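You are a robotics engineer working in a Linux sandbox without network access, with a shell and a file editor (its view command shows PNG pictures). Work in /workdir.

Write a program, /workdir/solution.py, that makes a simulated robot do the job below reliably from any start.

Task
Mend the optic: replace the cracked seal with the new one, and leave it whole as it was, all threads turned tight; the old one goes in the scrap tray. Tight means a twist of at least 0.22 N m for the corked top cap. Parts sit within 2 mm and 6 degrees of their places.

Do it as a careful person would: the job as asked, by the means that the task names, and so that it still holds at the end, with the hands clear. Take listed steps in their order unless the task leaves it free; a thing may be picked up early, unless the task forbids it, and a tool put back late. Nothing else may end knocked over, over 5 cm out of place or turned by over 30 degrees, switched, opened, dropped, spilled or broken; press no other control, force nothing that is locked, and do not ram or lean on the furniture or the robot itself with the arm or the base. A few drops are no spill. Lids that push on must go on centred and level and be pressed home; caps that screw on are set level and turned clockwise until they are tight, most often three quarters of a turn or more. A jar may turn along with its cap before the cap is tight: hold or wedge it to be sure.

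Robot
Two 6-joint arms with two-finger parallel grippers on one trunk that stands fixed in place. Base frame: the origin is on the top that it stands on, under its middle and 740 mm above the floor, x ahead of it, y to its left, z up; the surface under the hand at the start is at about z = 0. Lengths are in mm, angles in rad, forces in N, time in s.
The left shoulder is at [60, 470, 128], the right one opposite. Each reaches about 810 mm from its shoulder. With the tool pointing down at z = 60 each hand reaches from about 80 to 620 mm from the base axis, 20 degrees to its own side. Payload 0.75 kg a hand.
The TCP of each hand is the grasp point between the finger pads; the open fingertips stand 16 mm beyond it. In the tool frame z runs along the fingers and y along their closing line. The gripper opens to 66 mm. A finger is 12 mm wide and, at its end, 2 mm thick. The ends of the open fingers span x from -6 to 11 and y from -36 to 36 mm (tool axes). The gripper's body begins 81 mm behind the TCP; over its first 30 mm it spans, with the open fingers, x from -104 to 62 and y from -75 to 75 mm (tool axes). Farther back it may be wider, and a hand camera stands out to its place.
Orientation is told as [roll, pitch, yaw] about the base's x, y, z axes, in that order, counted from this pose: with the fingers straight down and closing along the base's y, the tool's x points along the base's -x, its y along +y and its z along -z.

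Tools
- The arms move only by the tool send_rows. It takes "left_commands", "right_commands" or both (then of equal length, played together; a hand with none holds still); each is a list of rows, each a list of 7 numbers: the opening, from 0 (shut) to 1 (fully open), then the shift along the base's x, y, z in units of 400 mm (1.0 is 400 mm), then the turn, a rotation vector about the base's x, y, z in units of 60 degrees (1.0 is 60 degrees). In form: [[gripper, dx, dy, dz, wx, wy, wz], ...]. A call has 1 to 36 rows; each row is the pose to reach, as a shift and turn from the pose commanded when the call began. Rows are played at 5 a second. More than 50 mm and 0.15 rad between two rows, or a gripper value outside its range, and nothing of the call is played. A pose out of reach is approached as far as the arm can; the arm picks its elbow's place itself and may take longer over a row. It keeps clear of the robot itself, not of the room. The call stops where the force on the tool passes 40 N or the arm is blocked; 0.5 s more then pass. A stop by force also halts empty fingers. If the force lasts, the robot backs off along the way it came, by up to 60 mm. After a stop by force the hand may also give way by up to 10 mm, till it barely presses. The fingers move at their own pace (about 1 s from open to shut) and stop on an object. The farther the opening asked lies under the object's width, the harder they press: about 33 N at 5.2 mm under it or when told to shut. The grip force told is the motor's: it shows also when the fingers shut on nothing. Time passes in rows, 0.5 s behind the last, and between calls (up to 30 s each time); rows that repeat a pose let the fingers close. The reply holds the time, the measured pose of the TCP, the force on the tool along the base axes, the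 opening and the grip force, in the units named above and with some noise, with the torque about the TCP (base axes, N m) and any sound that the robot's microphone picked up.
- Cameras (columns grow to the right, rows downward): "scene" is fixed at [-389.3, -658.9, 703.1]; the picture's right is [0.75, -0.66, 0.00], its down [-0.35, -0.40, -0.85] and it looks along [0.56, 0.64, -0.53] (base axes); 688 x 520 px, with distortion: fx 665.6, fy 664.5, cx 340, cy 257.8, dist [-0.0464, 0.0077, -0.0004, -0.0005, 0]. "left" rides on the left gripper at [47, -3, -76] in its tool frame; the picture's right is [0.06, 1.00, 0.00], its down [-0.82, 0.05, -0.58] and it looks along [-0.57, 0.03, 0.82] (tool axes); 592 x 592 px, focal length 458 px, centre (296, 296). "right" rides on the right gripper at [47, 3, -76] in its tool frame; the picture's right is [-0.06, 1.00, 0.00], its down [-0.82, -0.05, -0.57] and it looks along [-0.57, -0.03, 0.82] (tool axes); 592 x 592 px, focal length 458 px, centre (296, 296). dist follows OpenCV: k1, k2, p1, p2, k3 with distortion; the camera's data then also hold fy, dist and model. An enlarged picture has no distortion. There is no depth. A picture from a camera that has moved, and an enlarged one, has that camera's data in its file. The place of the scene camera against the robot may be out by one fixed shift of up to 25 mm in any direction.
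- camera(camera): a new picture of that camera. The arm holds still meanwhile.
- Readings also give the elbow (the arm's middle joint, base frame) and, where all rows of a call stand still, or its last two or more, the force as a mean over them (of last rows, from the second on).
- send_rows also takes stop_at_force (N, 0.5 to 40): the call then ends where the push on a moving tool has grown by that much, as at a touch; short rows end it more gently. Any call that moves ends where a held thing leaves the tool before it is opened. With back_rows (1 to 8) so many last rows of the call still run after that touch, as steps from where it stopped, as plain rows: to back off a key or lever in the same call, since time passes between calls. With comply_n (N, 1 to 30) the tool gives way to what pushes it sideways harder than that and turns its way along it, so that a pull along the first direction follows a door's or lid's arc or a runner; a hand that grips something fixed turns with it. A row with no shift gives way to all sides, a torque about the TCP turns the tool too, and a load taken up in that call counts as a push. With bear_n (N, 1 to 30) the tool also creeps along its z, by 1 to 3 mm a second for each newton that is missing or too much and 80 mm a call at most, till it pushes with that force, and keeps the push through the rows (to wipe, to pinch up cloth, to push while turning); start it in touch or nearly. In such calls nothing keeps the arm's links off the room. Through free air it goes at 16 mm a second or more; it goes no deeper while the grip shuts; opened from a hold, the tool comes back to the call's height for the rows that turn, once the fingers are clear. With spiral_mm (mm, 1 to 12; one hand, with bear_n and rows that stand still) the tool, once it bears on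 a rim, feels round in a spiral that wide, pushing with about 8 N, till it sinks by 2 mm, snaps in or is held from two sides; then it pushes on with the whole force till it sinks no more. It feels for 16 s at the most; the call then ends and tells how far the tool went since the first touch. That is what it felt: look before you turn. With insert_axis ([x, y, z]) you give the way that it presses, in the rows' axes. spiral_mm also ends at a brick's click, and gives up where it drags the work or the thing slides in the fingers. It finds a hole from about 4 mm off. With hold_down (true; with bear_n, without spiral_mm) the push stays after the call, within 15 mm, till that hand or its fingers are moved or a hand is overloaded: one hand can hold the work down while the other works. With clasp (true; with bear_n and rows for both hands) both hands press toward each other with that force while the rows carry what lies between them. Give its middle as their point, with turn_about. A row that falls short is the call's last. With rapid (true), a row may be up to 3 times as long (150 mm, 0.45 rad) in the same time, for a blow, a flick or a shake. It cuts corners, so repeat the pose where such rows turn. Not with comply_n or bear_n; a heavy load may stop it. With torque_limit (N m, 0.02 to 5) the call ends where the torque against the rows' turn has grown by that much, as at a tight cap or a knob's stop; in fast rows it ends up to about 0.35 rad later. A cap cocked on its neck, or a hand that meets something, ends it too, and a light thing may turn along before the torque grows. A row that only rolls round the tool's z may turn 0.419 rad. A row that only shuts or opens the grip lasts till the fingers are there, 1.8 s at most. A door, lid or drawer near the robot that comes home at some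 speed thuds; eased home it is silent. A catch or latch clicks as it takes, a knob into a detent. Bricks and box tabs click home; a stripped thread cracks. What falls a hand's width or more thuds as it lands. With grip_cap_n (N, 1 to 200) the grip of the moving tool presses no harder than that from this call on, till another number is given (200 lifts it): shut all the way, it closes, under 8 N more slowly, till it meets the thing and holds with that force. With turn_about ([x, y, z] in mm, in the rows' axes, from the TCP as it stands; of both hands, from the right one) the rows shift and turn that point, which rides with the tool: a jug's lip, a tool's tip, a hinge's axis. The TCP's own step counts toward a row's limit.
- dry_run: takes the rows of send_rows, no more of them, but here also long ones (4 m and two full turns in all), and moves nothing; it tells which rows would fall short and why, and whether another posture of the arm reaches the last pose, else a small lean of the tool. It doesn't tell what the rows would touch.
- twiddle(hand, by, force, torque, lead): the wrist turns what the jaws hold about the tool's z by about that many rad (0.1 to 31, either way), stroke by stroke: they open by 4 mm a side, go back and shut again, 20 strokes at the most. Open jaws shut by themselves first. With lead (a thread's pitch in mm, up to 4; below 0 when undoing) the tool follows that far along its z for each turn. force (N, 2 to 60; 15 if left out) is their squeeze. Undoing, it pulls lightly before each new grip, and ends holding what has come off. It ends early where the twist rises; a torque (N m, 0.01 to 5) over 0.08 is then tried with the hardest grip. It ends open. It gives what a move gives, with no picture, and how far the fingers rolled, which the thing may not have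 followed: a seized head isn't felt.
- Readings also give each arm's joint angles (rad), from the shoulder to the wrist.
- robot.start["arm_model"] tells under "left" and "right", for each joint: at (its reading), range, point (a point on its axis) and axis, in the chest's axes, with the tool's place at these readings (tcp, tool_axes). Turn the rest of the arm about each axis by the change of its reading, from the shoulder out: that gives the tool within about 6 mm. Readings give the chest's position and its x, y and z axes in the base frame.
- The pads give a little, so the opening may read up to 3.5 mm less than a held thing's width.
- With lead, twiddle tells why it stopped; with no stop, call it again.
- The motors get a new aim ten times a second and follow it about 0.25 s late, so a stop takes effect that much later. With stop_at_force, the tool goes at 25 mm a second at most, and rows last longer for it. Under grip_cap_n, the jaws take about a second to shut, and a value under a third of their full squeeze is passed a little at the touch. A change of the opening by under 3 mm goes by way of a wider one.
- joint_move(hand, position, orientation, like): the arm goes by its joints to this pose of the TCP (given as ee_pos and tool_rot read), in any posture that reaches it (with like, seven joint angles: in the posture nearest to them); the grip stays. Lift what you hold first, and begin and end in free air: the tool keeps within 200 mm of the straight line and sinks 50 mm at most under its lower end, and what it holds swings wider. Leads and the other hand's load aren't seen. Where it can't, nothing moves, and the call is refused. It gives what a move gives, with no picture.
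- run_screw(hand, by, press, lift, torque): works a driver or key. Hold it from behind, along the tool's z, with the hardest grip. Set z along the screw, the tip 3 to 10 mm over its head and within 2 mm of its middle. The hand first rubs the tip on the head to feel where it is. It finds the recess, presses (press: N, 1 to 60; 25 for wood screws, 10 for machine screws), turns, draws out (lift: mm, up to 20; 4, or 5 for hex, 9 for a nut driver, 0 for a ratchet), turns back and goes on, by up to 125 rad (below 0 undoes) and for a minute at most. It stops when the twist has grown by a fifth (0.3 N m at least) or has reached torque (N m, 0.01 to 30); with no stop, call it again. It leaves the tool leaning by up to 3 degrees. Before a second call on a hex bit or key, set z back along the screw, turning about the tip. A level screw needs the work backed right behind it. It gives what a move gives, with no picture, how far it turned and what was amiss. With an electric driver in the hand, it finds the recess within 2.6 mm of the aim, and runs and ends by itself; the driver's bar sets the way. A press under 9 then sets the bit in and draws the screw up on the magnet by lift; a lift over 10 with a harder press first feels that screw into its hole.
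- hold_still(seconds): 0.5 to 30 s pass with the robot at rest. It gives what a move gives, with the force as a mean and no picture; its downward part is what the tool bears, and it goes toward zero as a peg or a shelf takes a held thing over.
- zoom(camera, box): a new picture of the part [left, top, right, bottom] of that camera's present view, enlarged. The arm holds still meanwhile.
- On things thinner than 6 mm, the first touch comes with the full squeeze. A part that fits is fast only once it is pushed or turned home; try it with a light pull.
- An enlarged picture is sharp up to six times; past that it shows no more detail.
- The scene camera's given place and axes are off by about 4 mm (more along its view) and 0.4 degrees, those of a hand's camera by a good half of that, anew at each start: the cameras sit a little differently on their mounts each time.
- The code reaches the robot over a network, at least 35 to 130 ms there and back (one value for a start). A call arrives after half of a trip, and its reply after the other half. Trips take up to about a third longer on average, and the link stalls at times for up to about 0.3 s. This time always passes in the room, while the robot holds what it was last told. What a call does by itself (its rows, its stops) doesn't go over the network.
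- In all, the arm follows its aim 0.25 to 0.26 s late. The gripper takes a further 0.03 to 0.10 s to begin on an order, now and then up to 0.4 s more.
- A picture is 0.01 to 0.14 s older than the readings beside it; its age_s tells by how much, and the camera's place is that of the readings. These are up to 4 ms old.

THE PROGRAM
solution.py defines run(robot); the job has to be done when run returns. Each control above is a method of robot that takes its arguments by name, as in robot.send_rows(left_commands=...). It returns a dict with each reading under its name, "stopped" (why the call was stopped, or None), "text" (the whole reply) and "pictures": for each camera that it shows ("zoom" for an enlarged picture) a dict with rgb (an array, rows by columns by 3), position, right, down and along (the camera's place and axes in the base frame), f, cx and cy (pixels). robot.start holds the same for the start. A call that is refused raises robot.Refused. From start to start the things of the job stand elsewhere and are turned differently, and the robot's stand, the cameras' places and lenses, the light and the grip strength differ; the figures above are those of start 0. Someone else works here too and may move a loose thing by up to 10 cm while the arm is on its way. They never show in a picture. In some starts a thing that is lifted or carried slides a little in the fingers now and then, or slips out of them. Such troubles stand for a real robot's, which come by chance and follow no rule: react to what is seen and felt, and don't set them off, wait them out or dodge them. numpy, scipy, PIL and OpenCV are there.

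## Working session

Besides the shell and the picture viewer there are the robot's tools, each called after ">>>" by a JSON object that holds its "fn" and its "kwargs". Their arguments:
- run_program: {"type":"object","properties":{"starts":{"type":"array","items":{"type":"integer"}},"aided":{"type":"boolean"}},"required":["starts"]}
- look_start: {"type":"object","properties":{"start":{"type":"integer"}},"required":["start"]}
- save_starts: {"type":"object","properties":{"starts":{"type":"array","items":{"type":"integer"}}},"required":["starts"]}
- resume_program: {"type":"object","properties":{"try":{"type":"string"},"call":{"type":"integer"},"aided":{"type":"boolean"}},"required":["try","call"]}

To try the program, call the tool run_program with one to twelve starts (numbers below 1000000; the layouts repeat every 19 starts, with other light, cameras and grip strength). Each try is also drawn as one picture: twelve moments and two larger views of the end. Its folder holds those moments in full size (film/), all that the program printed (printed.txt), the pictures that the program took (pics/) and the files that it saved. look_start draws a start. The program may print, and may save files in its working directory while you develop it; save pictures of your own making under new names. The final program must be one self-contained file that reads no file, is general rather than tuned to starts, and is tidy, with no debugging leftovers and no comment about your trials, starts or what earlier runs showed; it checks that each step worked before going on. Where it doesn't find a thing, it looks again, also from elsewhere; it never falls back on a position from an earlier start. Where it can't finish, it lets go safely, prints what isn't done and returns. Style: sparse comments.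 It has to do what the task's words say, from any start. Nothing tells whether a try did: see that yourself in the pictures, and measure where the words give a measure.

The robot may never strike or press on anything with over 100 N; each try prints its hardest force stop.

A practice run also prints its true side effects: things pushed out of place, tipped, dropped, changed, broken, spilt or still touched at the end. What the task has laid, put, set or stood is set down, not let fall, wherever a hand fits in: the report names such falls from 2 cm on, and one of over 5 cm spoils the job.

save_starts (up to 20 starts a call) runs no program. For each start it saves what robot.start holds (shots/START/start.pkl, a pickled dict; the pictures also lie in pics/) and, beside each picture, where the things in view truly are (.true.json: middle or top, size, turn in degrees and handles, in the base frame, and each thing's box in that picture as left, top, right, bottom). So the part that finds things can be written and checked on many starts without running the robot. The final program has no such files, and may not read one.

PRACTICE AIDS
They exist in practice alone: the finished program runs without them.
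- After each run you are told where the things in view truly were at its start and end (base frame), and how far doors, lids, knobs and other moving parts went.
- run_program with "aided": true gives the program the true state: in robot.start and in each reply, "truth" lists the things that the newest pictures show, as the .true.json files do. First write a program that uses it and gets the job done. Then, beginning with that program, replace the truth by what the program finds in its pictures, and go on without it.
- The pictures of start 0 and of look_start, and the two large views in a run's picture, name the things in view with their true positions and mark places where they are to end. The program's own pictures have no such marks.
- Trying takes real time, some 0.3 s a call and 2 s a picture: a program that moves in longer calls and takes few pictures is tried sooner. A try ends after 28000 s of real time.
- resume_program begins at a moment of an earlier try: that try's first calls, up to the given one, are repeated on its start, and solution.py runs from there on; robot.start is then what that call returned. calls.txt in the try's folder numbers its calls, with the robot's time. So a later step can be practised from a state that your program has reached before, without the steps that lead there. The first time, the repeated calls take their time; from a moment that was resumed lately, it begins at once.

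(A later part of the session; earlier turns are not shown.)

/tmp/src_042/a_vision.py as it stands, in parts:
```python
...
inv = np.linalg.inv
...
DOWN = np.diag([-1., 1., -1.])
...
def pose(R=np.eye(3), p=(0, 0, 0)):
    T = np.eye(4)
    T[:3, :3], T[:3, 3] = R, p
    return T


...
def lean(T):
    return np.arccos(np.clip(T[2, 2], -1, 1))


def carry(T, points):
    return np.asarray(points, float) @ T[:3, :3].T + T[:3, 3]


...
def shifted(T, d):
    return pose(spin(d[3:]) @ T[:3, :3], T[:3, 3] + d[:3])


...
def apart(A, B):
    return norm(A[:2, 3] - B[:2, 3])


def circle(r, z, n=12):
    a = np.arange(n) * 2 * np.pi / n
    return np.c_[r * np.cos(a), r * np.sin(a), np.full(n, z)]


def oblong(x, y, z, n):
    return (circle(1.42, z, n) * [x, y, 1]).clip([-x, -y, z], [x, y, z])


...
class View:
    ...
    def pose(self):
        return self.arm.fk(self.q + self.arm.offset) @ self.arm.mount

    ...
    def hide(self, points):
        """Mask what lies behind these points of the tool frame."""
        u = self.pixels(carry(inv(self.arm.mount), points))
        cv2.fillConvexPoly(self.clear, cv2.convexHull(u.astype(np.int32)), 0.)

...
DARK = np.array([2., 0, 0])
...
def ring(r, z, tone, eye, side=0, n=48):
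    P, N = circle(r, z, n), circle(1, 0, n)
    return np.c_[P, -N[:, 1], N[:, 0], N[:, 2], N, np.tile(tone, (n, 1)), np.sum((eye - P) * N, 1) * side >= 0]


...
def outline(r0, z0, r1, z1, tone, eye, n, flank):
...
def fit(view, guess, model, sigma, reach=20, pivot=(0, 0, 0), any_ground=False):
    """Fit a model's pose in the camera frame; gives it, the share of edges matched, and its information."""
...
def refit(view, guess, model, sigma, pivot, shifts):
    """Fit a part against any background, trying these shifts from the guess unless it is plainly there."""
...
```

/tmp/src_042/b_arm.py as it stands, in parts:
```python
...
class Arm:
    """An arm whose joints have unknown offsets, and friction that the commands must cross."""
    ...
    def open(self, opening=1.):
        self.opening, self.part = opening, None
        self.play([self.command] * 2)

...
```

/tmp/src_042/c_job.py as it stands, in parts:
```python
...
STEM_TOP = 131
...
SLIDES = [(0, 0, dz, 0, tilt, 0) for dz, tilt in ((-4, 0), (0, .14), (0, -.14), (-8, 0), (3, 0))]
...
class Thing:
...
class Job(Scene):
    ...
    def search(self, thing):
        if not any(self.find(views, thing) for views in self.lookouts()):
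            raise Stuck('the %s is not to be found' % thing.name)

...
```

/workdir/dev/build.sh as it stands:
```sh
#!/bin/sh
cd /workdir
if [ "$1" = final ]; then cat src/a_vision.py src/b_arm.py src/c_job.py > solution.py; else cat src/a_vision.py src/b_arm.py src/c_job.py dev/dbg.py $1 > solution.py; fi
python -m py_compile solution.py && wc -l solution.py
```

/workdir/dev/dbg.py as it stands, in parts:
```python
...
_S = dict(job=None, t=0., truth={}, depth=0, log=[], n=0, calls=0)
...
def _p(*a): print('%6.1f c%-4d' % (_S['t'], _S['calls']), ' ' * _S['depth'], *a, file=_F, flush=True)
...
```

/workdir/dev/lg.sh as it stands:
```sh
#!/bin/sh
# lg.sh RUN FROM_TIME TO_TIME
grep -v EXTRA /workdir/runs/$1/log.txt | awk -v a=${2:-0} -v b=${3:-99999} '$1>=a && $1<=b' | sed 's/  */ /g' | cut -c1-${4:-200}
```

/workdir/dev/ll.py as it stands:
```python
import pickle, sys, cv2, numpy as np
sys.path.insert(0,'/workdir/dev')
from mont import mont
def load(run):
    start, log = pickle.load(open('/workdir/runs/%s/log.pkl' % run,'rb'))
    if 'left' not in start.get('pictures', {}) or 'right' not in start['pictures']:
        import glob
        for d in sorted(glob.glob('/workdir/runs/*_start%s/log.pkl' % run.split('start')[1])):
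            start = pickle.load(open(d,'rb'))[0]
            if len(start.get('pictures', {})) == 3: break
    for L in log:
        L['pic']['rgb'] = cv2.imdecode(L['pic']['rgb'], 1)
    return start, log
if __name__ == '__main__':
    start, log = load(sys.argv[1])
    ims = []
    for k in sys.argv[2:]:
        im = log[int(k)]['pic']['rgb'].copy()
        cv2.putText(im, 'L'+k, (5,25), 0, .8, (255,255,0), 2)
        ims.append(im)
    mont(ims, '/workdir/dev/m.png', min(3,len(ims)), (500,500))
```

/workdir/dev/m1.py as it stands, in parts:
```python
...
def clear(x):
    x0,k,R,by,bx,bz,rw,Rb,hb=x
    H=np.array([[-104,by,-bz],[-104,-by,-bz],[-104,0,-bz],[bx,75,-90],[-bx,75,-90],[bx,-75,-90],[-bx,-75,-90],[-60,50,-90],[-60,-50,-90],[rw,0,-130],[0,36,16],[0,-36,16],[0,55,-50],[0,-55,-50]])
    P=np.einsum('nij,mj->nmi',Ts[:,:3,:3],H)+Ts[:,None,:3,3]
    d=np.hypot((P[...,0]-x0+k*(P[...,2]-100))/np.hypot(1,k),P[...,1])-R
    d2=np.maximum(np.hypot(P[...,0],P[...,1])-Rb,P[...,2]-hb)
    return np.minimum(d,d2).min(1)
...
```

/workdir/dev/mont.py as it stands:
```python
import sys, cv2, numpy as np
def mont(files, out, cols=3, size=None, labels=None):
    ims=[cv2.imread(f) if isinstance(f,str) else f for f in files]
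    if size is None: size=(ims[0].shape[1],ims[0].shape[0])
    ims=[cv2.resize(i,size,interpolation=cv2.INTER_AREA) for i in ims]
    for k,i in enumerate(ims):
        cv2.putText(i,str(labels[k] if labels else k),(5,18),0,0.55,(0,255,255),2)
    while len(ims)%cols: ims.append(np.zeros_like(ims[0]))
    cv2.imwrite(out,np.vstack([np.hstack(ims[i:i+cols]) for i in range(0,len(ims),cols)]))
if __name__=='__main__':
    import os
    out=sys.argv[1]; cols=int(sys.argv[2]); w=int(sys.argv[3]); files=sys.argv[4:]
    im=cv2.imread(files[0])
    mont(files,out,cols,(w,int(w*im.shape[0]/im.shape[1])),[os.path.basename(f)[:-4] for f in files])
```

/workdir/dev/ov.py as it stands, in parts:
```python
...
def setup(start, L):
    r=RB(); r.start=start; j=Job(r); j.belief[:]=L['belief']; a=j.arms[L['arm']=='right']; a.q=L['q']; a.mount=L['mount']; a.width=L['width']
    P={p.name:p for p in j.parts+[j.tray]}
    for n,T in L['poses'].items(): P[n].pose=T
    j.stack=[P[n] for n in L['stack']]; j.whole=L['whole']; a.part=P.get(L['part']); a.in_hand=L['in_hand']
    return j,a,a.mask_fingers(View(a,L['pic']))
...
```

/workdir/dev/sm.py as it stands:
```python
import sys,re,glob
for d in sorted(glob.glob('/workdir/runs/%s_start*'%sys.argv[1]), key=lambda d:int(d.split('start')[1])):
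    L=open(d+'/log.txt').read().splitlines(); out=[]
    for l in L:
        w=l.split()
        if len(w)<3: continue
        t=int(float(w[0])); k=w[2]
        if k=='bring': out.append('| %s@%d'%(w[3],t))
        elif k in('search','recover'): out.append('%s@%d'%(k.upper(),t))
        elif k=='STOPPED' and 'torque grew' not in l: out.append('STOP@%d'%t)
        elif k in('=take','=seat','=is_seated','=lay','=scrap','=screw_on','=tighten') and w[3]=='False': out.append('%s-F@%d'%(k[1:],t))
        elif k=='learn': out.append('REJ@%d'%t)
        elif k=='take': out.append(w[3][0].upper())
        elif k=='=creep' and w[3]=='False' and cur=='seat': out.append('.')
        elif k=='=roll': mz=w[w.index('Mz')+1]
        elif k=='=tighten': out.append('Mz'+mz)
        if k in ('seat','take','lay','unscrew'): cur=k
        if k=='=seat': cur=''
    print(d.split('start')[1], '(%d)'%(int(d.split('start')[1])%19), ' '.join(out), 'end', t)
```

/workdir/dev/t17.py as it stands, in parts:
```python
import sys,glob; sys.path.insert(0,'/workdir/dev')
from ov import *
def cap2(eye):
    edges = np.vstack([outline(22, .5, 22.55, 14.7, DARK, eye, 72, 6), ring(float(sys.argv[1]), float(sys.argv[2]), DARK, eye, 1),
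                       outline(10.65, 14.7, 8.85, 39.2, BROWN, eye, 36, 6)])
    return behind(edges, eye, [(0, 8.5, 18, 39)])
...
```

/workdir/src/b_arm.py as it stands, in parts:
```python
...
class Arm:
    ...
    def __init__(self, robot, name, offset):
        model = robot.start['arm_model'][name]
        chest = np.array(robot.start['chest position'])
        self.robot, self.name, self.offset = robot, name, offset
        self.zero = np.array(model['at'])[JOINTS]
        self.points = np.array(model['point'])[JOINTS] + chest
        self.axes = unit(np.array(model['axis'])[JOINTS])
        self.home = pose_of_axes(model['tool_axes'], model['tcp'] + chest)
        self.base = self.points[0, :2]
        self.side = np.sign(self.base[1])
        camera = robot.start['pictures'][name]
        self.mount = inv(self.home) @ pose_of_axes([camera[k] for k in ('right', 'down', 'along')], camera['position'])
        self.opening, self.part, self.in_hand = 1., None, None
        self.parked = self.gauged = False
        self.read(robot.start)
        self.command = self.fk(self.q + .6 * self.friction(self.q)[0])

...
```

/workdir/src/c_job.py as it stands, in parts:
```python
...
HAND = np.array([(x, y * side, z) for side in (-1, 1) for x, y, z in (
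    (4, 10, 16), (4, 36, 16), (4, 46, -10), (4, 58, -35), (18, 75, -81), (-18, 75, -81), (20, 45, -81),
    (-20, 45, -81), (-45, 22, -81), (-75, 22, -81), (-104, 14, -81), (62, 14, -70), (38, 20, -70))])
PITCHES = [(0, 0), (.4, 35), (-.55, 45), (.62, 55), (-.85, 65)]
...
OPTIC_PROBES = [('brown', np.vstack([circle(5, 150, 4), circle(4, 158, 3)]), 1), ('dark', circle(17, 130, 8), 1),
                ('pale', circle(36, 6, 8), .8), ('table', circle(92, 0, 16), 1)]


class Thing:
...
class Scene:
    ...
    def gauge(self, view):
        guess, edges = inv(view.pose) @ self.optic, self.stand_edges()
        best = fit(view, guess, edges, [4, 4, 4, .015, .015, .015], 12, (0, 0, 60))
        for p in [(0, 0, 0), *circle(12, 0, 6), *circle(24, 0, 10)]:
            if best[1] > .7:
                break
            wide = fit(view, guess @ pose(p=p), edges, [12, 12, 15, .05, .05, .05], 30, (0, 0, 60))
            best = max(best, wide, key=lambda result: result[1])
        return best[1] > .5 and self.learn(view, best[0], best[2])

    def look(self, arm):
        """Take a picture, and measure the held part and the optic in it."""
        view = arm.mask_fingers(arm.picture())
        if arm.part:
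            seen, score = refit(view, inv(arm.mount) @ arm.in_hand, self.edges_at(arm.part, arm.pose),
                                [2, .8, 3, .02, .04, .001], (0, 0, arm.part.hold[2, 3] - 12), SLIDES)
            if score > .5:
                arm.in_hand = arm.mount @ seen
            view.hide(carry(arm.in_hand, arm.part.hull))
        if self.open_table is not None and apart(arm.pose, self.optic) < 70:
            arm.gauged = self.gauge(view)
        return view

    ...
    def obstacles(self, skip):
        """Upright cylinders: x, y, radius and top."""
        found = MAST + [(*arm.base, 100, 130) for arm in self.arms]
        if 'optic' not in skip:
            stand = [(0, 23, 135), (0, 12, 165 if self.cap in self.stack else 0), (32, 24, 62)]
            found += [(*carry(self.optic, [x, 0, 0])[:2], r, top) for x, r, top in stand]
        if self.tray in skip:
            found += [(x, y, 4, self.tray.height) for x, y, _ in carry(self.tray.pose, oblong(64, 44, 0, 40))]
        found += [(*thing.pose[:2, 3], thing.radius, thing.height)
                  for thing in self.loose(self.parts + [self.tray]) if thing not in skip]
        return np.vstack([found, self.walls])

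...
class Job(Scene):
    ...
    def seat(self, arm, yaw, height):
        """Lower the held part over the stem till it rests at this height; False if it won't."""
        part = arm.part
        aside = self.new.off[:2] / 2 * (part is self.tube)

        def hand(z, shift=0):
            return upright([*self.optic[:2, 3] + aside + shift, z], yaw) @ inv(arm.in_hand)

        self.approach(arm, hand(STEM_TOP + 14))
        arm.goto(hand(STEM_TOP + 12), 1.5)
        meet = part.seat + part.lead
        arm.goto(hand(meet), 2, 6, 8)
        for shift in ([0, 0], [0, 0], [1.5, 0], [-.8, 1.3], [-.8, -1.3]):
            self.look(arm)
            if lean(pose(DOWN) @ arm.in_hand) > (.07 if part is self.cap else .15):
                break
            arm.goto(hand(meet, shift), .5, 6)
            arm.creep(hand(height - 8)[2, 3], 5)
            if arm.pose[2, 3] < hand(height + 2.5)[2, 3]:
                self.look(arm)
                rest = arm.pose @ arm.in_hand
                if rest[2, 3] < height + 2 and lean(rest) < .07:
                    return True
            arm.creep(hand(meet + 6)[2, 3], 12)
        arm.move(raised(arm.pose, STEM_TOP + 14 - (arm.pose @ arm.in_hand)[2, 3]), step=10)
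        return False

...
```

```bash
cd /workdir && python - <<'X'
import glob,re,numpy as np
fo=[];fc=[];sc=[]
for f in glob.glob('runs/042*/log.txt')+glob.glob('runs/027*/log.txt'):
    for l in open(f):
        if '=find_optic' in l: fo.append(re.search(r'\[(.*?)\]',l)[1])
        if '=find True cap' in l: fc.append(max(eval(re.search(r'(\[.*?\])',l)[1])))
        if '=sight True cap' in l: sc.append(max(eval(re.search(r'(\[.*?\])',l)[1])))
print(fo[:24]); print(np.percentile(fc,[0,5,50]),np.percentile(sc,[0,5,50]))
X
sed -i 's/DARK, eye, 1),$/DARK, eye, 1, 32),/' dev/t17.py; python dev/t17.py 21.8 14.7 | grep -e '62 46' -e score
```

```text
['0.87, 0.86, 0.94, 0.86, 0.98, 0.78', '0.65, 0.64, 1.0, 0.99, 0.88, 0.15', '0.65, 0.98, 0.99, 0.85, 0.22, 0.24', '0.99, 0.85, 0.46, 0.99, 0.48, 0.99', '0.74, 1.0, 0.15, 0.84, 0.11, 0.11', '0.5, 0.56, 0.59, 0.75, 0.32, 0.45', '0.62, 0.61, 0.96, 0.88, 0.94, 0.89', '0.58, 0.86, 0.19, 0.27, 0.3, 0.28', '0.64, 0.91, 0.85, 0.97, 0.29, 0.63', '0.62, 0.84, 0.86, 0.94, 0.97, 0.86', '0.65, 0.87, 0.94, 0.88, 0.85, 0.23', '0.61, 0.81, 0.98, 0.99, 0.52, 0.96', '0.53, 0.85, 0.98, 0.24, 0.98, 0.97', '0.93, 0.84, 0.42, 0.83, 0.98, 1.0', '0.58, 0.83, 0.98, 0.82, 0.33, 0.42', '0.66, 0.98, 0.86, 0.86, 0.36, 0.99', '0.65, 0.94, 0.89, 0.94, 0.9, 0.99', '0.42, 0.57, 0.57, 0.76, 0.3, 0.46', '0.55, 0.98, 0.86, 0.96, 0.22, 0.16', '0.61, 0.82, 0.98, 0.99, 0.44, 0.58', '0.69, 0.99, 0.84, 0.99, 0.24, 0.35', '0.48, 0.98, 0.87, 0.95, 0.18, 0.42', '0.57, 0.09, 0.87, 0.85, 0.16, 0.55', '0.65, 0.98, 0.86, 0.98, 0.87, 0.81']
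[0.59  0.617 0.8  ] [0.61 0.63 0.74]
042_start62 46 [0.62, 6.23, 6.16, -0.18, 17.64, 0.61, 0.59, 0.47, 2.12, 18.59, 0.0]
47 score 0.678312288470916 0.6170212765957447 0.6549753513027846 0.6 tilt err 0.5666197762281505 0.385219732064959 mean diff [-0.   0.1 -0. ] [0.9 0.4 0.3]
```

```bash
cd /workdir && python - <<'X'
import sys; sys.path.insert(0,'/workdir/dev'); from sub import *
sub(A,"edges = np.vstack([outline(22, .5, 22.55, 14.7, DARK, eye, 72, 6),\n","edges = np.vstack([outline(22, .5, 22.55, 14.7, DARK, eye, 72, 6), ring(21.8, 14.7, DARK, eye, 1, 32),\n")
X
dev/lg.sh 042_start60 362 378 190 | grep -v "=approach\| approach"; dev/lg.sh 042_start61 372 423 190 | grep -v "=approach\| approach\|travel"
```

```text
 364.4 c206 =goto True [-0.2 0.4 4.7 -0.1 -0.1 0.1]
 364.4 c207 learn REJECTED
 364.4 c207 =look L28 [0.07, 0.27, 0.17, 0.31, 0.34, 0.26] hand[156.9 28.6 101.2] optic[154.9 31.5] held[ 3.8 0.1 17.4] t0.5 -> [154.8 31.5 89.3] t0.5 TRUE[160. 40. 89.] t1
 364.4 c207 =goto True [-0.2 0.5 4.8 0.1 0.2 0.1]
 373.7 c213 =creep False to 79.4 at [157.2 28.2 87.4] [155. 31.5 75.6] t1.2 TRUE[160. 40. 76.] t0
 373.7 c214 learn REJECTED
 373.7 c214 =look L29 [0.15, 0.2, 0.16, 0.29, 0.36, 0.23] hand[157.2 28.2 87.4] optic[154.9 31.5] held[ 3.8 0.1 17.3] t0.4 -> [155. 31.4 75.6] t1.0 TRUE[160. 40. 76.] t0
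 373.7 c214 =seat True 
 377.1 c215 is_seated left new seal 1.7
 376.4 c218 =goto True [ 0.4 0. 7.4 -0.2 -0.4 0.2]
 381.9 c223 =creep False to 79.7 at [132.2 -32.5 89.7] [135.7 -38.5 77.6] t1.0 TRUE[140. -39. 78.] t8
 381.9 c224 =look L29 [0.06, 0.2, 0.05, 0.2, 0.42, 0.21] hand[132.2 -32.5 89.7] optic[135. -38.8] held[ 4.9 -0.1 17.2] t0.8 -> [135.4 -38.1 78.8] t8.9 TRUE[140. -39. 78.] t8
 387.5 c227 =creep True to 102.3 at [133.1 -30.3 102.1] [136.3 -35.5 91. ] t7.3 TRUE[141. -36. 90.] t6
 387.5 c228 =look L30 [0.02, 0.15, 0.1, 0.33, 0.5, 0.21] hand[133.6 -30.1 101.8] optic[135.6 -38.6] held[ 5. -0.1 17.1] t0.8 -> [136.9 -35.3 90.8] t7.2 TRUE[141. -36. 90.] t6
 392.8 c230 =goto True [-0.1 -0.5 8.2 0.2 -0.1 -0.2]
 398.3 c235 =creep False to 79.2 at [133.2 -34.6 88. ] [135.6 -39. 76.4] t0.9 TRUE[140. -40. 76.] t1
 398.3 c236 =look L31 [0.08, 0.07, 0.1, 0.2, 0.41, 0.23] hand[133.2 -34.6 88. ] optic[135.6 -38.6] held[ 4.4 -0.1 18.6] t7.3 -> [135.7 -39.1 74.8] t7.2 TRUE[140. -40. 76.] t1
 406.3 c240 =creep True to 102.9 at [133.6 -33.6 102.7] [136.1 -37.6 89.4] t8.7 TRUE[140. -38. 91.] t2
 406.3 c241 learn REJECTED
 406.3 c241 =look L32 [0.0, 0.05, 0.13, 0.3, 0.48, 0.28] hand[133.6 -33.6 102.7] optic[135.6 -38.6] held[ 4.4 -0.1 18.5] t7.2 -> [136.1 -37.6 89.5] t8.6 TRUE[140. -38. 91.] t2
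 411.9 c243 =goto True [ 0.3 -0.3 4.2 -0.3 -0.1 -0.2]
 417.5 c248 =creep False to 79.8 at [133.1 -32.8 89.5] [136.4 -38.8 77.3] t1.1 TRUE[140. -39. 78.] t8
 417.5 c249 =look L33 [0.06, 0.15, 0.05, 0.17, 0.33, 0.26] hand[133.1 -32.8 89.5] optic[135.6 -38.6] held[ 4.5 -0.1 18.6] t6.9 -> [136.5 -38.9 77.2] t1.4 TRUE[140. -39. 78.] t8
 417.5 c249 =seat True 
 422.0 c250 is_seated right new seal 1.7
```

```bash
cd /workdir && python dev/ov.py 042_start61:30 042_start61:31 042_start61:32 2>&1 | tail -3
```

```text
(no output)
```

View /workdir/dev/m.png

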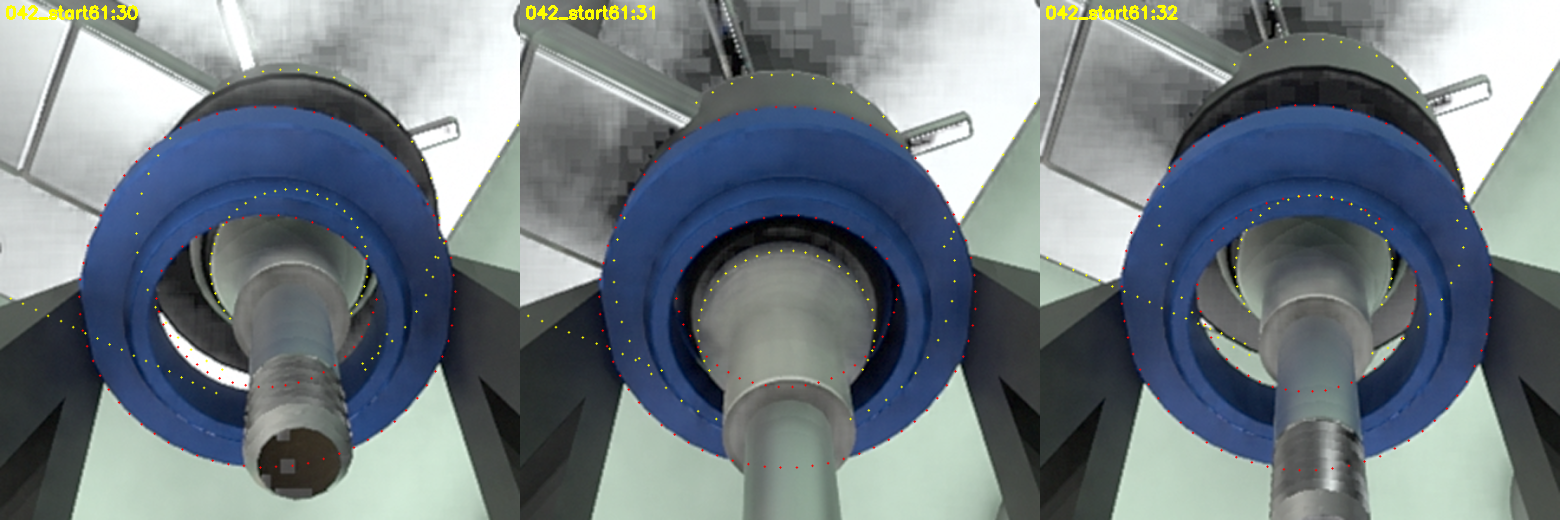

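```bash
cd /workdir && cat > dev/t18.py <<'X'
import sys,glob; sys.path.insert(0,'/workdir/dev')
from ov import *
N={'cap': 'corked top cap', 'tube': 'sight tube', 'cracked seal': 'cracked seal', 'new seal': 'seal'}
def refit2(view, guess, model, sigma, pivot, shifts, margin, anyg):
    best = fit(view, guess, model, sigma, 5, pivot, anyg)
    for d in np.array([np.zeros(6), *shifts]):
        if best[1] > .85: break
        start = guess @ shifted(pose(p=pivot), d) @ pose(p=-np.array(pivot))
        for reach in (5, 20):
            result = fit(view, start, model, sigma, reach, pivot, anyg)
            best = result if result[1] > best[1] + margin else best
    return best[:2]
V=[(0,.03,True),(1,.03,True),(0,.08,True),(1,.08,True),(1,.03,False)]
res={}
for run in sorted(glob.glob('/workdir/runs/042*')+glob.glob('/workdir/runs/027*')):
    start,log=load(run.split('/')[-1])
    for k,L in enumerate(log):
        if L['part'] not in sys.argv[1:] or N[L['part']] not in L['truth']: continue
        j,a,v=setup(start,L); P=a.pose@a.in_hand
        if apart(P,j.optic)>10 or P[2,3]>135: continue
        row=[]; clear=v.clear.copy()
        for mask,margin,anyg in V:
            v.clear=clear.copy()
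            if mask and P[2,3]+a.part.height<131:
                z=P[2,3]+a.part.height*(a.part is not j.tube)
                v.hide(carry(inv(a.pose)@j.optic,np.vstack([circle(9 if z<88 else 7.5,z),circle(6.5,132)])))
            seen,sc=refit2(v,inv(a.mount)@a.in_hand,a.part.edges,[2,.8,3,.02,.04,.001],(0,0,a.part.hold[2,3]-12),SLIDES,margin,anyg)
            W=a.pose@a.mount@seen
            row+=[sc,np.degrees(lean(W))-L['truth'][N[L['part']]]['tilt']]
        res.setdefault(L['part'],[]).append(row)
        if np.abs(row[1::2]).max()>3: print(run[-11:],k,L['part'],np.round(row,2).tolist())
for n,R in res.items():
    R=np.array(R); print(n,len(R),'score',R[:,::2].mean(0).round(2).tolist(),R[:,::2].min(0).round(2).tolist(),'err',np.abs(R[:,1::2]).mean(0).round(2).tolist())
X
python dev/t18.py "new seal"
```

```text
027_start42 30 new seal [0.92, 0.6, 0.91, -3.7, 0.92, 0.6, 0.91, -3.7, 0.91, -3.67]
027_start44 28 new seal [0.82, 7.27, 0.94, -0.55, 0.78, -0.54, 0.94, -0.55, 0.94, -0.55]
042_start61 28 new seal [0.86, 7.3, 0.96, -0.44, 0.8, -0.4, 0.96, -0.44, 0.96, -0.44]
042_start61 31 new seal [0.75, 6.16, 0.92, 0.24, 0.7, 0.21, 0.92, 0.24, 0.89, 0.25]
042_start61 32 new seal [0.87, 6.6, 0.94, 6.67, 0.87, 6.6, 0.94, 6.67, 0.96, 6.66]
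042_start61 33 new seal [0.72, -6.57, 0.88, -0.42, 0.72, -6.57, 0.83, -6.75, 0.89, -0.54]
new seal 48 score [0.79, 0.94, 0.78, 0.94, 0.92] [0.69, 0.88, 0.69, 0.83, 0.86] err [1.27, 0.82, 0.86, 0.97, 0.83]
```

```bash
cd /workdir && python dev/t18.py tube "cracked seal"
```

```text
027_start38 37 tube [0.88, 0.42, 0.95, 0.43, 0.88, 0.42, 0.95, 0.43, 0.63, 7.96]
027_start41 45 tube [0.84, -0.39, 0.92, -0.39, 0.84, -0.39, 0.92, -0.39, 0.77, 7.21]
027_start42 37 tube [0.9, 0.2, 0.97, 0.2, 0.9, 0.2, 0.97, 0.2, 0.67, 7.74]
027_start42 38 tube [0.9, 0.35, 0.98, 0.37, 0.9, 0.35, 0.98, 0.37, 0.67, 7.39]
027_start45 39 tube [0.89, -0.38, 0.97, -0.37, 0.89, -0.38, 0.97, -0.37, 0.58, 6.99]
027_start46 35 tube [0.84, -0.44, 0.94, -0.41, 0.84, -0.44, 0.94, -0.41, 0.57, 6.64]
027_start46 36 tube [0.82, 0.16, 0.93, 0.21, 0.82, 0.16, 0.93, 0.21, 0.77, 3.14]
027_start48 35 tube [0.97, 0.63, 1.0, 0.64, 0.97, 0.63, 1.0, 0.64, 0.65, 8.2]
027_start48 36 tube [0.88, 0.33, 0.97, 0.36, 0.88, 0.33, 0.97, 0.36, 0.7, 3.23]
027_start53 34 tube [0.94, -0.47, 0.97, -0.47, 0.94, -0.47, 0.97, -0.47, 0.62, 7.5]
042_start57 35 tube [0.85, 0.66, 0.91, 0.66, 0.85, 0.66, 0.91, 0.66, 0.58, 8.1]
042_start62 42 tube [0.88, 0.62, 0.98, 0.58, 0.88, 0.62, 0.98, 0.58, 0.71, 3.66]
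042_start69 36 tube [0.87, 0.35, 0.93, 0.39, 0.87, 0.35, 0.93, 0.39, 0.75, 4.27]
042_start70 39 tube [0.92, -0.2, 0.97, -0.2, 0.92, -0.2, 0.97, -0.2, 0.58, 7.1]
042_start75 34 tube [0.96, 0.46, 1.0, 0.49, 0.96, 0.46, 1.0, 0.49, 0.67, 7.75]
tube 44 score [0.88, 0.95, 0.88, 0.95, 0.64] [0.8, 0.83, 0.8, 0.83, 0.45] err [0.37, 0.39, 0.37, 0.39, 3.17]
```

```bash
cd /workdir && python - <<'X'
import sys; sys.path.insert(0,'/workdir/dev'); from sub import *
sub(C,"""        for p in [(0, 0, 0), *circle(12, 0, 6), *circle(24, 0, 10)]:
            if best[1] > .7:""","""        for p in [(0, 0, 0), *circle(12, 0, 6), *circle(24, 0, 10)]:
            if best[1] > .7 or any(p) and view.arm.pose[2, 3] < 150:""")
sub(C,"""        if arm.part:
            seen, score = refit(""","""        if arm.part:
            held = arm.pose @ arm.in_hand
            if apart(held, self.optic) < 10 and held[2, 3] < 110:
                stem = np.vstack([circle(8.5, held[2, 3] + 11), circle(6.5, STEM_TOP + 1)])
                view.hide(carry(inv(arm.pose) @ self.optic, stem))
            seen, score = refit(""")
X
awk 'length>120{print FILENAME": "FNR": "length}' src/*.py
```

```text
src/c_job.py: 74: 127
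```

```bash
cd /workdir && sed -n 72,75p src/c_job.py; grep -l " recover" runs/*/log.txt | tr '\n' ' '; cat runs/*/log.txt | grep STOPPED | sed 's/.*STOPPED //; s/[0-9.]\+/N/g' | cut -c1-110 | sort | uniq -c | sort -rn | head; cat runs/04*/log.txt runs/027*/log.txt | grep EXTRA | sed 's/.*EXTRA //; s/[0-9.]\+/N/g' | cut -c1-130 | sort | uniq -c | sort -rn | head
```

```text
                         20.1, 42, 78, 3, (4, 0, 28), 22)
        self.old, self.new = seal('cracked seal', BROWN, 'brown', 18.7), seal('new seal', BLUE, 'blue', 17.3)
        self.tray = Thing('scrap tray', tray_edges, [('red', oblong(60, 40, 24, 16), 1), ('table', oblong(80, 60, 20, 8), .6)],
                          80, 28, np.arange(10) * np.pi / 10)
     18 stopped in row N (right hand): the torque grew by the amount asked; the commanded pose is now the measured one
     14 stopped in row N (left hand): the torque grew by the amount asked; the commanded pose is now the measured one
      2 stopped in row N (left hand): the force on the tool passed its limit at N N (the readings are from after the s
      1 stopped in row N (right hand): the held thing left the tool; the commanded pose is now the measured one
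     31 dry_run [('right hand would fall short', "row N, N, N, N, N, N, N, N, N, N (row N: the arm would meet the robot's body; short by N
     25 dry_run [('right hand would fall short', "row N, N, N, N, N, N, N, N, N, N, N (row N: the arm would meet the robot's body; short b
      6 dry_run [('right hand would fall short', 'row N, N, N, N, N, N, N, N, N, N, N, N, N, N, N (row N: joint N at its end (N is at the 
      6 dry_run [('left hand would fall short', "row N, N, N, N, N, N, N, N, N, N (row N: the arm would meet the robot's body; short by N 
      5 dry_run [('right hand would fall short', 'row N, N, N, N, N, N, N, N, N, N, N, N, N, N (row N: joint N at its end (N is at the sho
      5 dry_run [('left hand would fall short', "row N, N, N, N, N, N, N (row N: the arm would meet the robot's body; short by N mm and N 
      4 dry_run [('right hand would fall short', "row N, N, N, N, N, N, N (row N: the arm would meet the robot's body; short by N mm and N
      3 dry_run [('right hand would fall short', "row N, N, N, N, N, N (row N: the arm would meet the robot's body; short by N mm and N ra
      3 dry_run [('right hand would fall short', "row N, N, N, N, N (row N: the arm would meet the robot's body; short by N mm and N rad; 
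      3 dry_run [('left hand would fall short', "row N, N, N, N, N, N, N, N, N (row N: the arm would meet the robot's body; short by N mm 
```

```bash
cd /workdir && python - <<'X'
import sys; sys.path.insert(0,'/workdir/dev'); from sub import *
sub(C,"""        self.tray = Thing('scrap tray', tray_edges, [('red', oblong(60, 40, 24, 16), 1), ('table', oblong(80, 60, 20, 8), .6)],
                          80, 28, np.arange(10) * np.pi / 10)""","""        self.tray = Thing('scrap tray', tray_edges, TRAY_PROBES, 80, 28, np.arange(10) * np.pi / 10)""")
sub(C,"""('table', circle(92, 0, 16), 1)]
""","""('table', circle(92, 0, 16), 1)]
TRAY_PROBES = [('red', oblong(60, 40, 24, 16), 1), ('table', oblong(80, 60, 20, 8), .6)]
""")
X
cat > dev/drop.py <<'X'

_PL = {}
_play0 = Arm.play
def _play(s, poses, **k):
    j = _S['job']
    if not _PL:
        key = int(abs(s.robot.start['left_ee_pos'][0]) * 10) % 1000
        _PL['todo'] = None
    if _PL['todo'] is None and j.new.pose is not None:
        x = j.new.pose[0, 3]
        _PL['todo'] = ([('cracked seal', 'stem'), ('new seal', 'way'), ('tube', 'low'), ('cap', 'low')] if x < 60 else
                       [('tube', 'stem'), ('cracked seal', 'way'), ('new seal', 'top'), ('cap', 'top')] if x < 150 else
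                       [('cap', 'way'), ('tube', 'way')])
    if s.part and _PL['todo'] and s.opening == 0 and _PL['todo'][0][0] == s.part.name:
        kind = _PL['todo'][0][1]; P = s.pose @ s.in_hand; d = apart(P, j.optic); far = apart(poses[-1], s.pose) > 60
        cut = {'stem': d < 10 and len(poses) > 5, 'way': far, 'low': far and d > 50, 'top': d < 10 and P[2, 3] > 135}[kind]
        if cut:
            _PL['todo'].pop(0); n = {'stem': 3, 'way': len(poses) // 2, 'low': 0, 'top': 0}[kind]
            if n: _play0(s, poses[:n])
            part, s.part = s.part, None; s.opening = 1.; _play0(s, [s.command] * 2); s.opening = 0.; _p('DROP', part.name, kind, (s.pose @ s.in_hand)[:3, 3]); s.part = part
            return _play0(s, [s.command] * 3)
    return _play0(s, poses, **k)
Arm.play = _play
X
dev/build.sh dev/drop.py
```

```text
1355 solution.py
```

>>> {"fn": "run_program", "kwargs": {"starts": [76,80,78], "aided": true}}

```text
start 76: the program ran to its end; ended at 780 s after 460 calls; force stops 0; side effects: none; picture: runs/043_start76/film.png
truly, at the start (base frame, mm): seal middle [32.0, -137.0, 6.0], turned -40.0 degrees; sight tube middle [140.0, -40.0, 99.0], turned -90.0 degrees; corked top cap middle [140.0, -40.0, 140.0], turned -90.0 degrees; cracked seal middle [140.0, -40.0, 76.0], turned -90.0 degrees; scrap tray top [120.0, 210.0, 4.0], turned -86.0 degrees; leaflet middle [349.0, -240.0, 133.0], turned -85.0 degrees; scrap tray middle [120.0, 210.0, 14.0], turned -86.0 degrees
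truly, at the end (base frame, mm): seal middle [140.0, -40.0, 75.0], turned 109.0 degrees; sight tube middle [140.0, -40.0, 99.0], turned -156.0 degrees; corked top cap middle [140.0, -40.0, 140.0], turned 111.0 degrees; cracked seal middle [116.0, 219.0, 10.0], turned -144.0 degrees; scrap tray top [116.0, 216.0, 4.0], turned -86.0 degrees; leaflet middle [349.0, -240.0, 133.0], turned -85.0 degrees; scrap tray middle [116.0, 216.0, 14.0], turned -86.0 degrees
The optic is mended.

start 80: the program ran to its end; ended at 923 s after 572 calls; force stops 0; side effects: none; picture: runs/043_start80/film.png
truly, at the start (base frame, mm): seal middle [136.0, -262.0, 6.0], turned -176.0 degrees; sight tube middle [140.0, -40.0, 99.0], turned -90.0 degrees; corked top cap middle [140.0, -40.0, 140.0], turned -90.0 degrees; cracked seal middle [140.0, -40.0, 76.0], turned -90.0 degrees; scrap tray top [120.0, 210.0, 4.0], turned -86.0 degrees; leaflet middle [364.0, -64.0, 133.0], turned -75.0 degrees
truly, at the end (base frame, mm): seal middle [140.0, -40.0, 75.0], turned -168.0 degrees; sight tube middle [140.0, -39.0, 99.0], turned -56.0 degrees; corked top cap middle [140.0, -40.0, 140.0], turned 134.0 degrees; cracked seal middle [114.0, 207.0, 10.0], turned 131.0 degrees; scrap tray top [120.0, 210.0, 4.0], turned -86.0 degrees; scrap tray middle [120.0, 210.0, 14.0], turned -86.0 degrees; leaflet middle [364.0, -64.0, 133.0], turned -75.0 degrees
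The optic is mended.

start 78: the program ran to its end; ended at 696 s after 384 calls; force stops 0; side effects: none; picture: runs/043_start78/film.png
truly, at the start (base frame, mm): seal middle [182.0, -175.0, 6.0], turned 64.0 degrees; sight tube middle [140.0, -40.0, 99.0], turned -90.0 degrees; corked top cap middle [140.0, -40.0, 140.0], turned -90.0 degrees; cracked seal middle [140.0, -40.0, 76.0], turned -90.0 degrees; scrap tray top [120.0, 210.0, 4.0], turned -86.0 degrees; leaflet middle [402.0, -165.0, 133.0], turned -77.0 degrees; scrap tray middle [120.0, 210.0, 14.0], turned -86.0 degrees
truly, at the end (base frame, mm): seal middle [182.0, -175.0, 6.0], turned 64.0 degrees; sight tube middle [239.0, 17.0, 20.0], turned -81.0 degrees; corked top cap middle [60.0, -189.0, 20.0], turned 61.0 degrees; cracked seal middle [140.0, -40.0, 76.0], turned -90.0 degrees; scrap tray top [120.0, 210.0, 4.0], turned -86.0 degrees; scrap tray middle [120.0, 210.0, 14.0], turned -86.0 degrees; leaflet middle [402.0, -165.0, 133.0], turned -77.0 degrees
Stopped: the tube does not go where it should. Not done: take the tube off, scrap the cracked seal, fit the new seal, fit the tube, screw the cap tight.
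```

```bash
cd /workdir && python dev/sm.py 043; grep -h -A9 DROP runs/043*/log.txt | grep -e DROP -e '=find' -e '=sight' | sed 's/  */ /g' | cut -c1-170
```

```text
76 (0) | cap@25 R | tube@215 R | cracked@256 L RECOVER@297 L | new@348 R RECOVER@390 SEARCH@392 R . | tube@462 R RECOVER@489 SEARCH@490 R . | cap@560 R RECOVER@582 SEARCH@584 R . . Mz0.53 end 779
78 (2) | cap@26 R RECOVER@209 SEARCH@211 R take-F@244 R R | tube@327 R RECOVER@360 SEARCH@362 R SEARCH@391 take-F@413 R SEARCH@424 take-F@449 R SEARCH@457 take-F@479 R SEARCH@487 take-F@509 R SEARCH@521 take-F@547 R SEARCH@563 take-F@589 R SEARCH@597 take-F@620 R SEARCH@627 take-F@650 R SEARCH@660 take-F@686 end 695
80 (4) | cap@25 R | tube@223 R RECOVER@248 R | cracked@295 L RECOVER@344 SEARCH@346 L | new@430 R RECOVER@475 R . | tube@522 R . | cap@562 R . . . . . . . . . . . . . seat-F@721 STOP@727 RECOVER@727 SEARCH@729 R . Mz0.56 end 922
 294.3 c169 DROP cracked seal stem [138.5 -38. 113.9]
 301.4 c173 =sight True cracked seal [0.8] off[ 0.1 -1.6 -0.7] [139. -34.7 74.8] t1.7 TRUE[140. -40. 76.] t0
 387.4 c226 DROP new seal way [ 87.8 -69.5 146.9]
 485.8 c288 DROP tube low [ 62.8 -200.9 38. ]
 580.1 c351 DROP cap low [ 138.1 -160.7 27.3]
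 207.1 c107 DROP cap way [ 87.3 -141.2 79.3]
 357.6 c204 DROP tube way [ 212.8 -159.5 80.3]
 245.0 c133 DROP tube stem [135. -42.3 120.3]
 251.6 c137 =sight True tube [0.84] off[ 0.9 0.1 -0.3] [135.4 -40.3 98.7] t0.1 TRUE[141. -40. 99.] t0
 341.5 c196 DROP cracked seal way [164.2 142.1 140.1]
 472.5 c271 DROP new seal top [134. -41.4 141.7]
 479.1 c275 =sight True new seal [0.79] off[ 0.1 -0.9 -1.2] [134.8 -39.5 74.3] t1.7 TRUE[140. -40. 76.] t0
 593.1 c359 DROP cap top [132.6 -39.5 140.3]
```

```bash
cd /workdir && python - <<'X'
import glob,re,numpy as np
n=0
for f in sorted(glob.glob('runs/02[1-7]*/log.txt')+glob.glob('runs/042*/log.txt')):
    prev=None
    for l in open(f):
        if ' take ' in l: prev=None; part=l.split()[4]; n+=1
        m=re.search(r'=look .*held\[(.*?)\] t([\d.]+).*TRUE\[(.*?)\] t(\d+)',l); 
        if m:
            h=np.array(m[1].split(),float); t=float(m[2]); z=re.search(r'-> \[(.*?)\]',l)[1].split()[2]
            if prev is not None and (abs(h[2]-prev[0][2])>1.8 or abs(t-prev[1])>3.5): print(f[5:-8],l.split()[0],part,prev[0][[0,2]],prev[1],'->',h[[0,2]],t,'z',z,'true',m[3].split()[2],m[4])
            prev=(h,t)
print(n)
X
dev/lg.sh 043_start80 590 622 190 | grep -v "approach\|goto\|travel"
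```

```text
023_start2 472.4 cracked [ 6.7 18. ] 0.0 -> [ 5.1 19.8] 0.8 z 133.2 true 134. 1
023_start3 358.8 cracked [ 4.3 18.1] 1.3 -> [ 3.9 22.1] 0.5 z 26.1 true 25. 1
024_start19 396.9 tube [ 5.  27.9] 0.3 -> [ 9.6 25.1] 4.0 z 107.4 true 105. 1
024_start19 449.6 tube [ 9.6 25.1] 4.0 -> [ 6.6 27.6] 6.0 z 45.1 true 45. 2
024_start19 493.6 tube [ 5.3 27.2] 0.3 -> [ 9.6 24.4] 3.5 z 109.4 true 107. 1
024_start19 550.2 tube [ 9.6 24.4] 3.5 -> [ 7.5 26.4] 8.7 z 45.1 true 45. 5
024_start19 750.5 tube [ 4.7 27.2] 3.6 -> [ 3.  28.7] 8.0 z 43.1 true 43. 4
024_start19 831.6 tube [ 2.8 27.4] 1.4 -> [ 1.4 29.3] 0.4 z 162.9 true 163. 1
024_start19 934.0 tube [ 4.  27.4] 3.6 -> [ 0.3 30.6] 3.5 z 41.1 true 41. 1
024_start20 478.5 tube [ 5.6 28.4] 0.6 -> [10.  25.5] 4.3 z 110.3 true 108. 0
024_start20 550.5 tube [12.1 24. ] 6.4 -> [ 6.7 31.2] 4.7 z 41.6 true 42. 3
024_start20 592.4 tube [ 6.6 27.5] 0.7 -> [ 5.8 32.6] 2.7 z 157.8 true 158. 4
024_start20 845.8 tube [ 0.4 27.2] 0.4 -> [ 4.4 25.1] 3.7 z 110.3 true 108. 1
024_start20 903.3 tube [ 4.4 25.1] 3.7 -> [ 0.5 27.2] 1.0 z 44.4 true 45. 4
024_start20 941.9 tube [ 5.9 28.6] 0.7 -> [ 5.2 32.4] 2.3 z 163.4 true 163. 4
024_start22 444.8 tube [ 3.1 28.3] 0.5 -> [ 6.1 26.4] 3.1 z 110.8 true 109. 1
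024_start22 684.7 tube [ 5.1 30.3] 0.8 -> [ 2.3 34.1] 3.7 z 162.8 true 162. 4
024_start26 509.9 new [-1.8 14.7] 6.6 -> [-1.9 12.1] 8.4 z 33. true 29. 14
024_start26 575.4 new [ 1.9 17.1] 0.9 -> [ 1.9 15.2] 0.8 z 92.3 true 91. 10
024_start26 607.3 new [ 1.6 15.2] 1.7 -> [ 1.6 15.7] 6.5 z 89.6 true 89. 8
024_start26 712.0 tube [ 3.9 28.3] 0.0 -> [ 1.5 24.8] 5.9 z 168.4 true 169. 6
024_start26 763.0 tube [ 3.3 28.3] 0.0 -> [ 0.4 27.5] 5.5 z 163.9 true 164. 6
024_start28 312.5 cracked [ 3.9 16.9] 0.4 -> [ 3.9 20.5] 0.1 z 50.6 true 50. 1
024_start28 548.7 tube [ 1.  29.5] 0.1 -> [ 5.7 26.3] 3.9 z 110.5 true 108. 1
024_start28 614.9 tube [ 4.  26.1] 2.0 -> [ 2.6 28.7] 6.3 z 42. true 43. 4
024_start30 447.3 tube [ 4.1 27. ] 0.4 -> [ 7.9 24.7] 3.2 z 108.9 true 107. 1
024_start30 460.6 tube [ 7.9 24.7] 3.2 -> [ 9.5 22.5] 5.0 z 110.8 true 107. 5
024_start30 524.7 tube [ 9.5 22.5] 5.0 -> [ 6.2 24.5] 4.7 z 43.1 true 42. 6
024_start30 561.7 tube [ 3.  26.1] 0.4 -> [ 6.9 23.9] 3.1 z 108.9 true 107. 1
024_start30 622.2 tube [ 6.5 22.8] 1.2 -> [ 4.3 28.5] 4.6 z 34.2 true 34. 4
024_start30 782.2 tube [ 3.8 25.5] 4.0 -> [ 0.8 27.8] 3.6 z 43.3 true 42. 5
024_start30 877.9 tube [ 1.1 28.2] 0.3 -> [ 5.7 25.5] 4.2 z 107.9 true 105. 1
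024_start30 972.7 tube [ 4.7 27.2] 0.0 -> [ 2.5 23.9] 3.6 z 166.3 true 163. 0
024_start30 1034.5 tube [ 2.4 24.3] 3.0 -> [ 0.3 29.5] 2.0 z 36.8 true 37. 5
026_start20 358.4 new [ 4.3 16.8] 0.5 -> [ 3.9 21.2] 0.0 z 203.2 true 202. 0
026_start30 526.9 cap [ 0.7 20.4] 1.3 -> [ 1.7 20.6] 7.8 z 141.5 true 144. 0
026_start30 538.4 cap [ 1.5 20.6] 7.2 -> [ 0.8 18.5] 1.1 z 43.3 true 43. 6
027_start42 387.9 new [ 4.3 17. ] 0.5 -> [ 3.9 18.1] 6.5 z 146.6 true 147. 0
027_start42 394.7 new [ 3.9 18.1] 6.5 -> [ 4.2 17.2] 0.2 z 91.3 true 91. 5
027_start44 385.3 new [ 4.3 17.9] 0.4 -> [ 3.8 19.2] 7.5 z 89.2 true 90. 1
027_start50 290.7 cracked [ 4.  18.2] 1.1 -> [ 4. 20.] 0.7 z 135.8 true 134. 1
042_start61 368.3 new [ 4.9 17.2] 0.5 -> [ 4.4 18.4] 7.2 z 89.2 true 90. 1
042_start61 381.9 new [ 4.4 18.4] 7.2 -> [ 4.9 17.2] 0.8 z 78.8 true 78. 8
042_start61 398.3 new [ 5.  17.1] 0.8 -> [ 4.4 18.6] 7.3 z 74.8 true 76. 1
042_start68 430.1 tube [ 2.8 28.3] 0.6 -> [ 2.7 32.9] 0.9 z 156.6 true 157. 1
042_start73 416.9 new [ 3.6 16.9] 0.9 -> [ 3.6 21.7] 0.4 z 141.9 true 141. 1
296
 590.7 c358 =look L58 [0.66, 0.92] hand[131.7 -39.1 158.8] optic[134.6 -38.8] held[ 1. 0. 19.1] t1.2 -> [132.3 -39.2 159.7] t0.8 TRUE[138. -41. 160.] t1
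 593.1 c359 DROP cap top [132.6 -39.5 140.3]
 597.5 c362 =creep True to 162.1 at [131.8 -39.1 162. ] [132.5 -39.2 162.9] t0.7 TRUE[131. -44. 148.] t24
 600.4 c365 =look L59 [0.36, 0.88] hand[134.1 -38.6 160.7] optic[134.6 -38.7] held[ 1. 0. 19.1] t1.2 -> [134.8 -38.7 161.6] t1.3 TRUE[133. -43. 147.] t25
 609.7 c372 =creep False to 156.1 at [136.7 -37.7 159.4] [137.3 -37.8 160.3] t1.0 TRUE[136. -43. 147.] t16
 619.5 c380 =creep False to 156.1 at [137. -37.6 159. ] [137.7 -37.8 159.9] t1.0 TRUE[136. -43. 146.] t14
```

```bash
cd /workdir && python - <<'X'
import sys; sys.path.insert(0,'/workdir/dev'); from sub import *
sub(C,"""    (4, 10, 16), (4, 36, 16), (4, 46, -10), (4, 58, -35), (18, 75, -81), (-18, 75, -81), (20, 45, -81),
    (-20, 45, -81), (-45, 22, -81), (-75, 22, -81), (-104, 14, -81), (62, 14, -70), (38, 20, -70))])""",
"""    (4, 10, 16), (4, 36, 16), (16, 45, -10), (-5, 45, -10), (4, 58, -35), (18, 75, -81), (-18, 75, -81), (20, 45, -81),
    (-20, 45, -81), (-45, 22, -81), (-75, 22, -81), (-104, 14, -81), (62, 14, -70), (38, 20, -70))])""")
sub(C,"oblong(64, 44, 0, 40))]","oblong(64, 44, 0, 40))]")
sub(C,"[(x, y, 4, self.tray.height) for","[(x, y, 4, self.tray.height - 8 * 0) for") if 0 else None
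sub(C,"""            if score > .5:
                arm.in_hand = arm.mount @ seen
""","""            arm.grip_seen = score > .5
            if arm.grip_seen:
                arm.in_hand = arm.mount @ seen
""")
sub(C,"if lean(pose(DOWN) @ arm.in_hand) > (.07 if part is self.cap else .15):","if not arm.grip_seen or lean(pose(DOWN) @ arm.in_hand) > (.07 if part is self.cap else .15):")
sub(B,"self.parked = self.gauged = False","self.parked = self.gauged = self.grip_seen = False")
X
dev/build.sh && rm -rf /tmp/src_044 && cp -r src /tmp/src_044
```

```text
1333 solution.py
```

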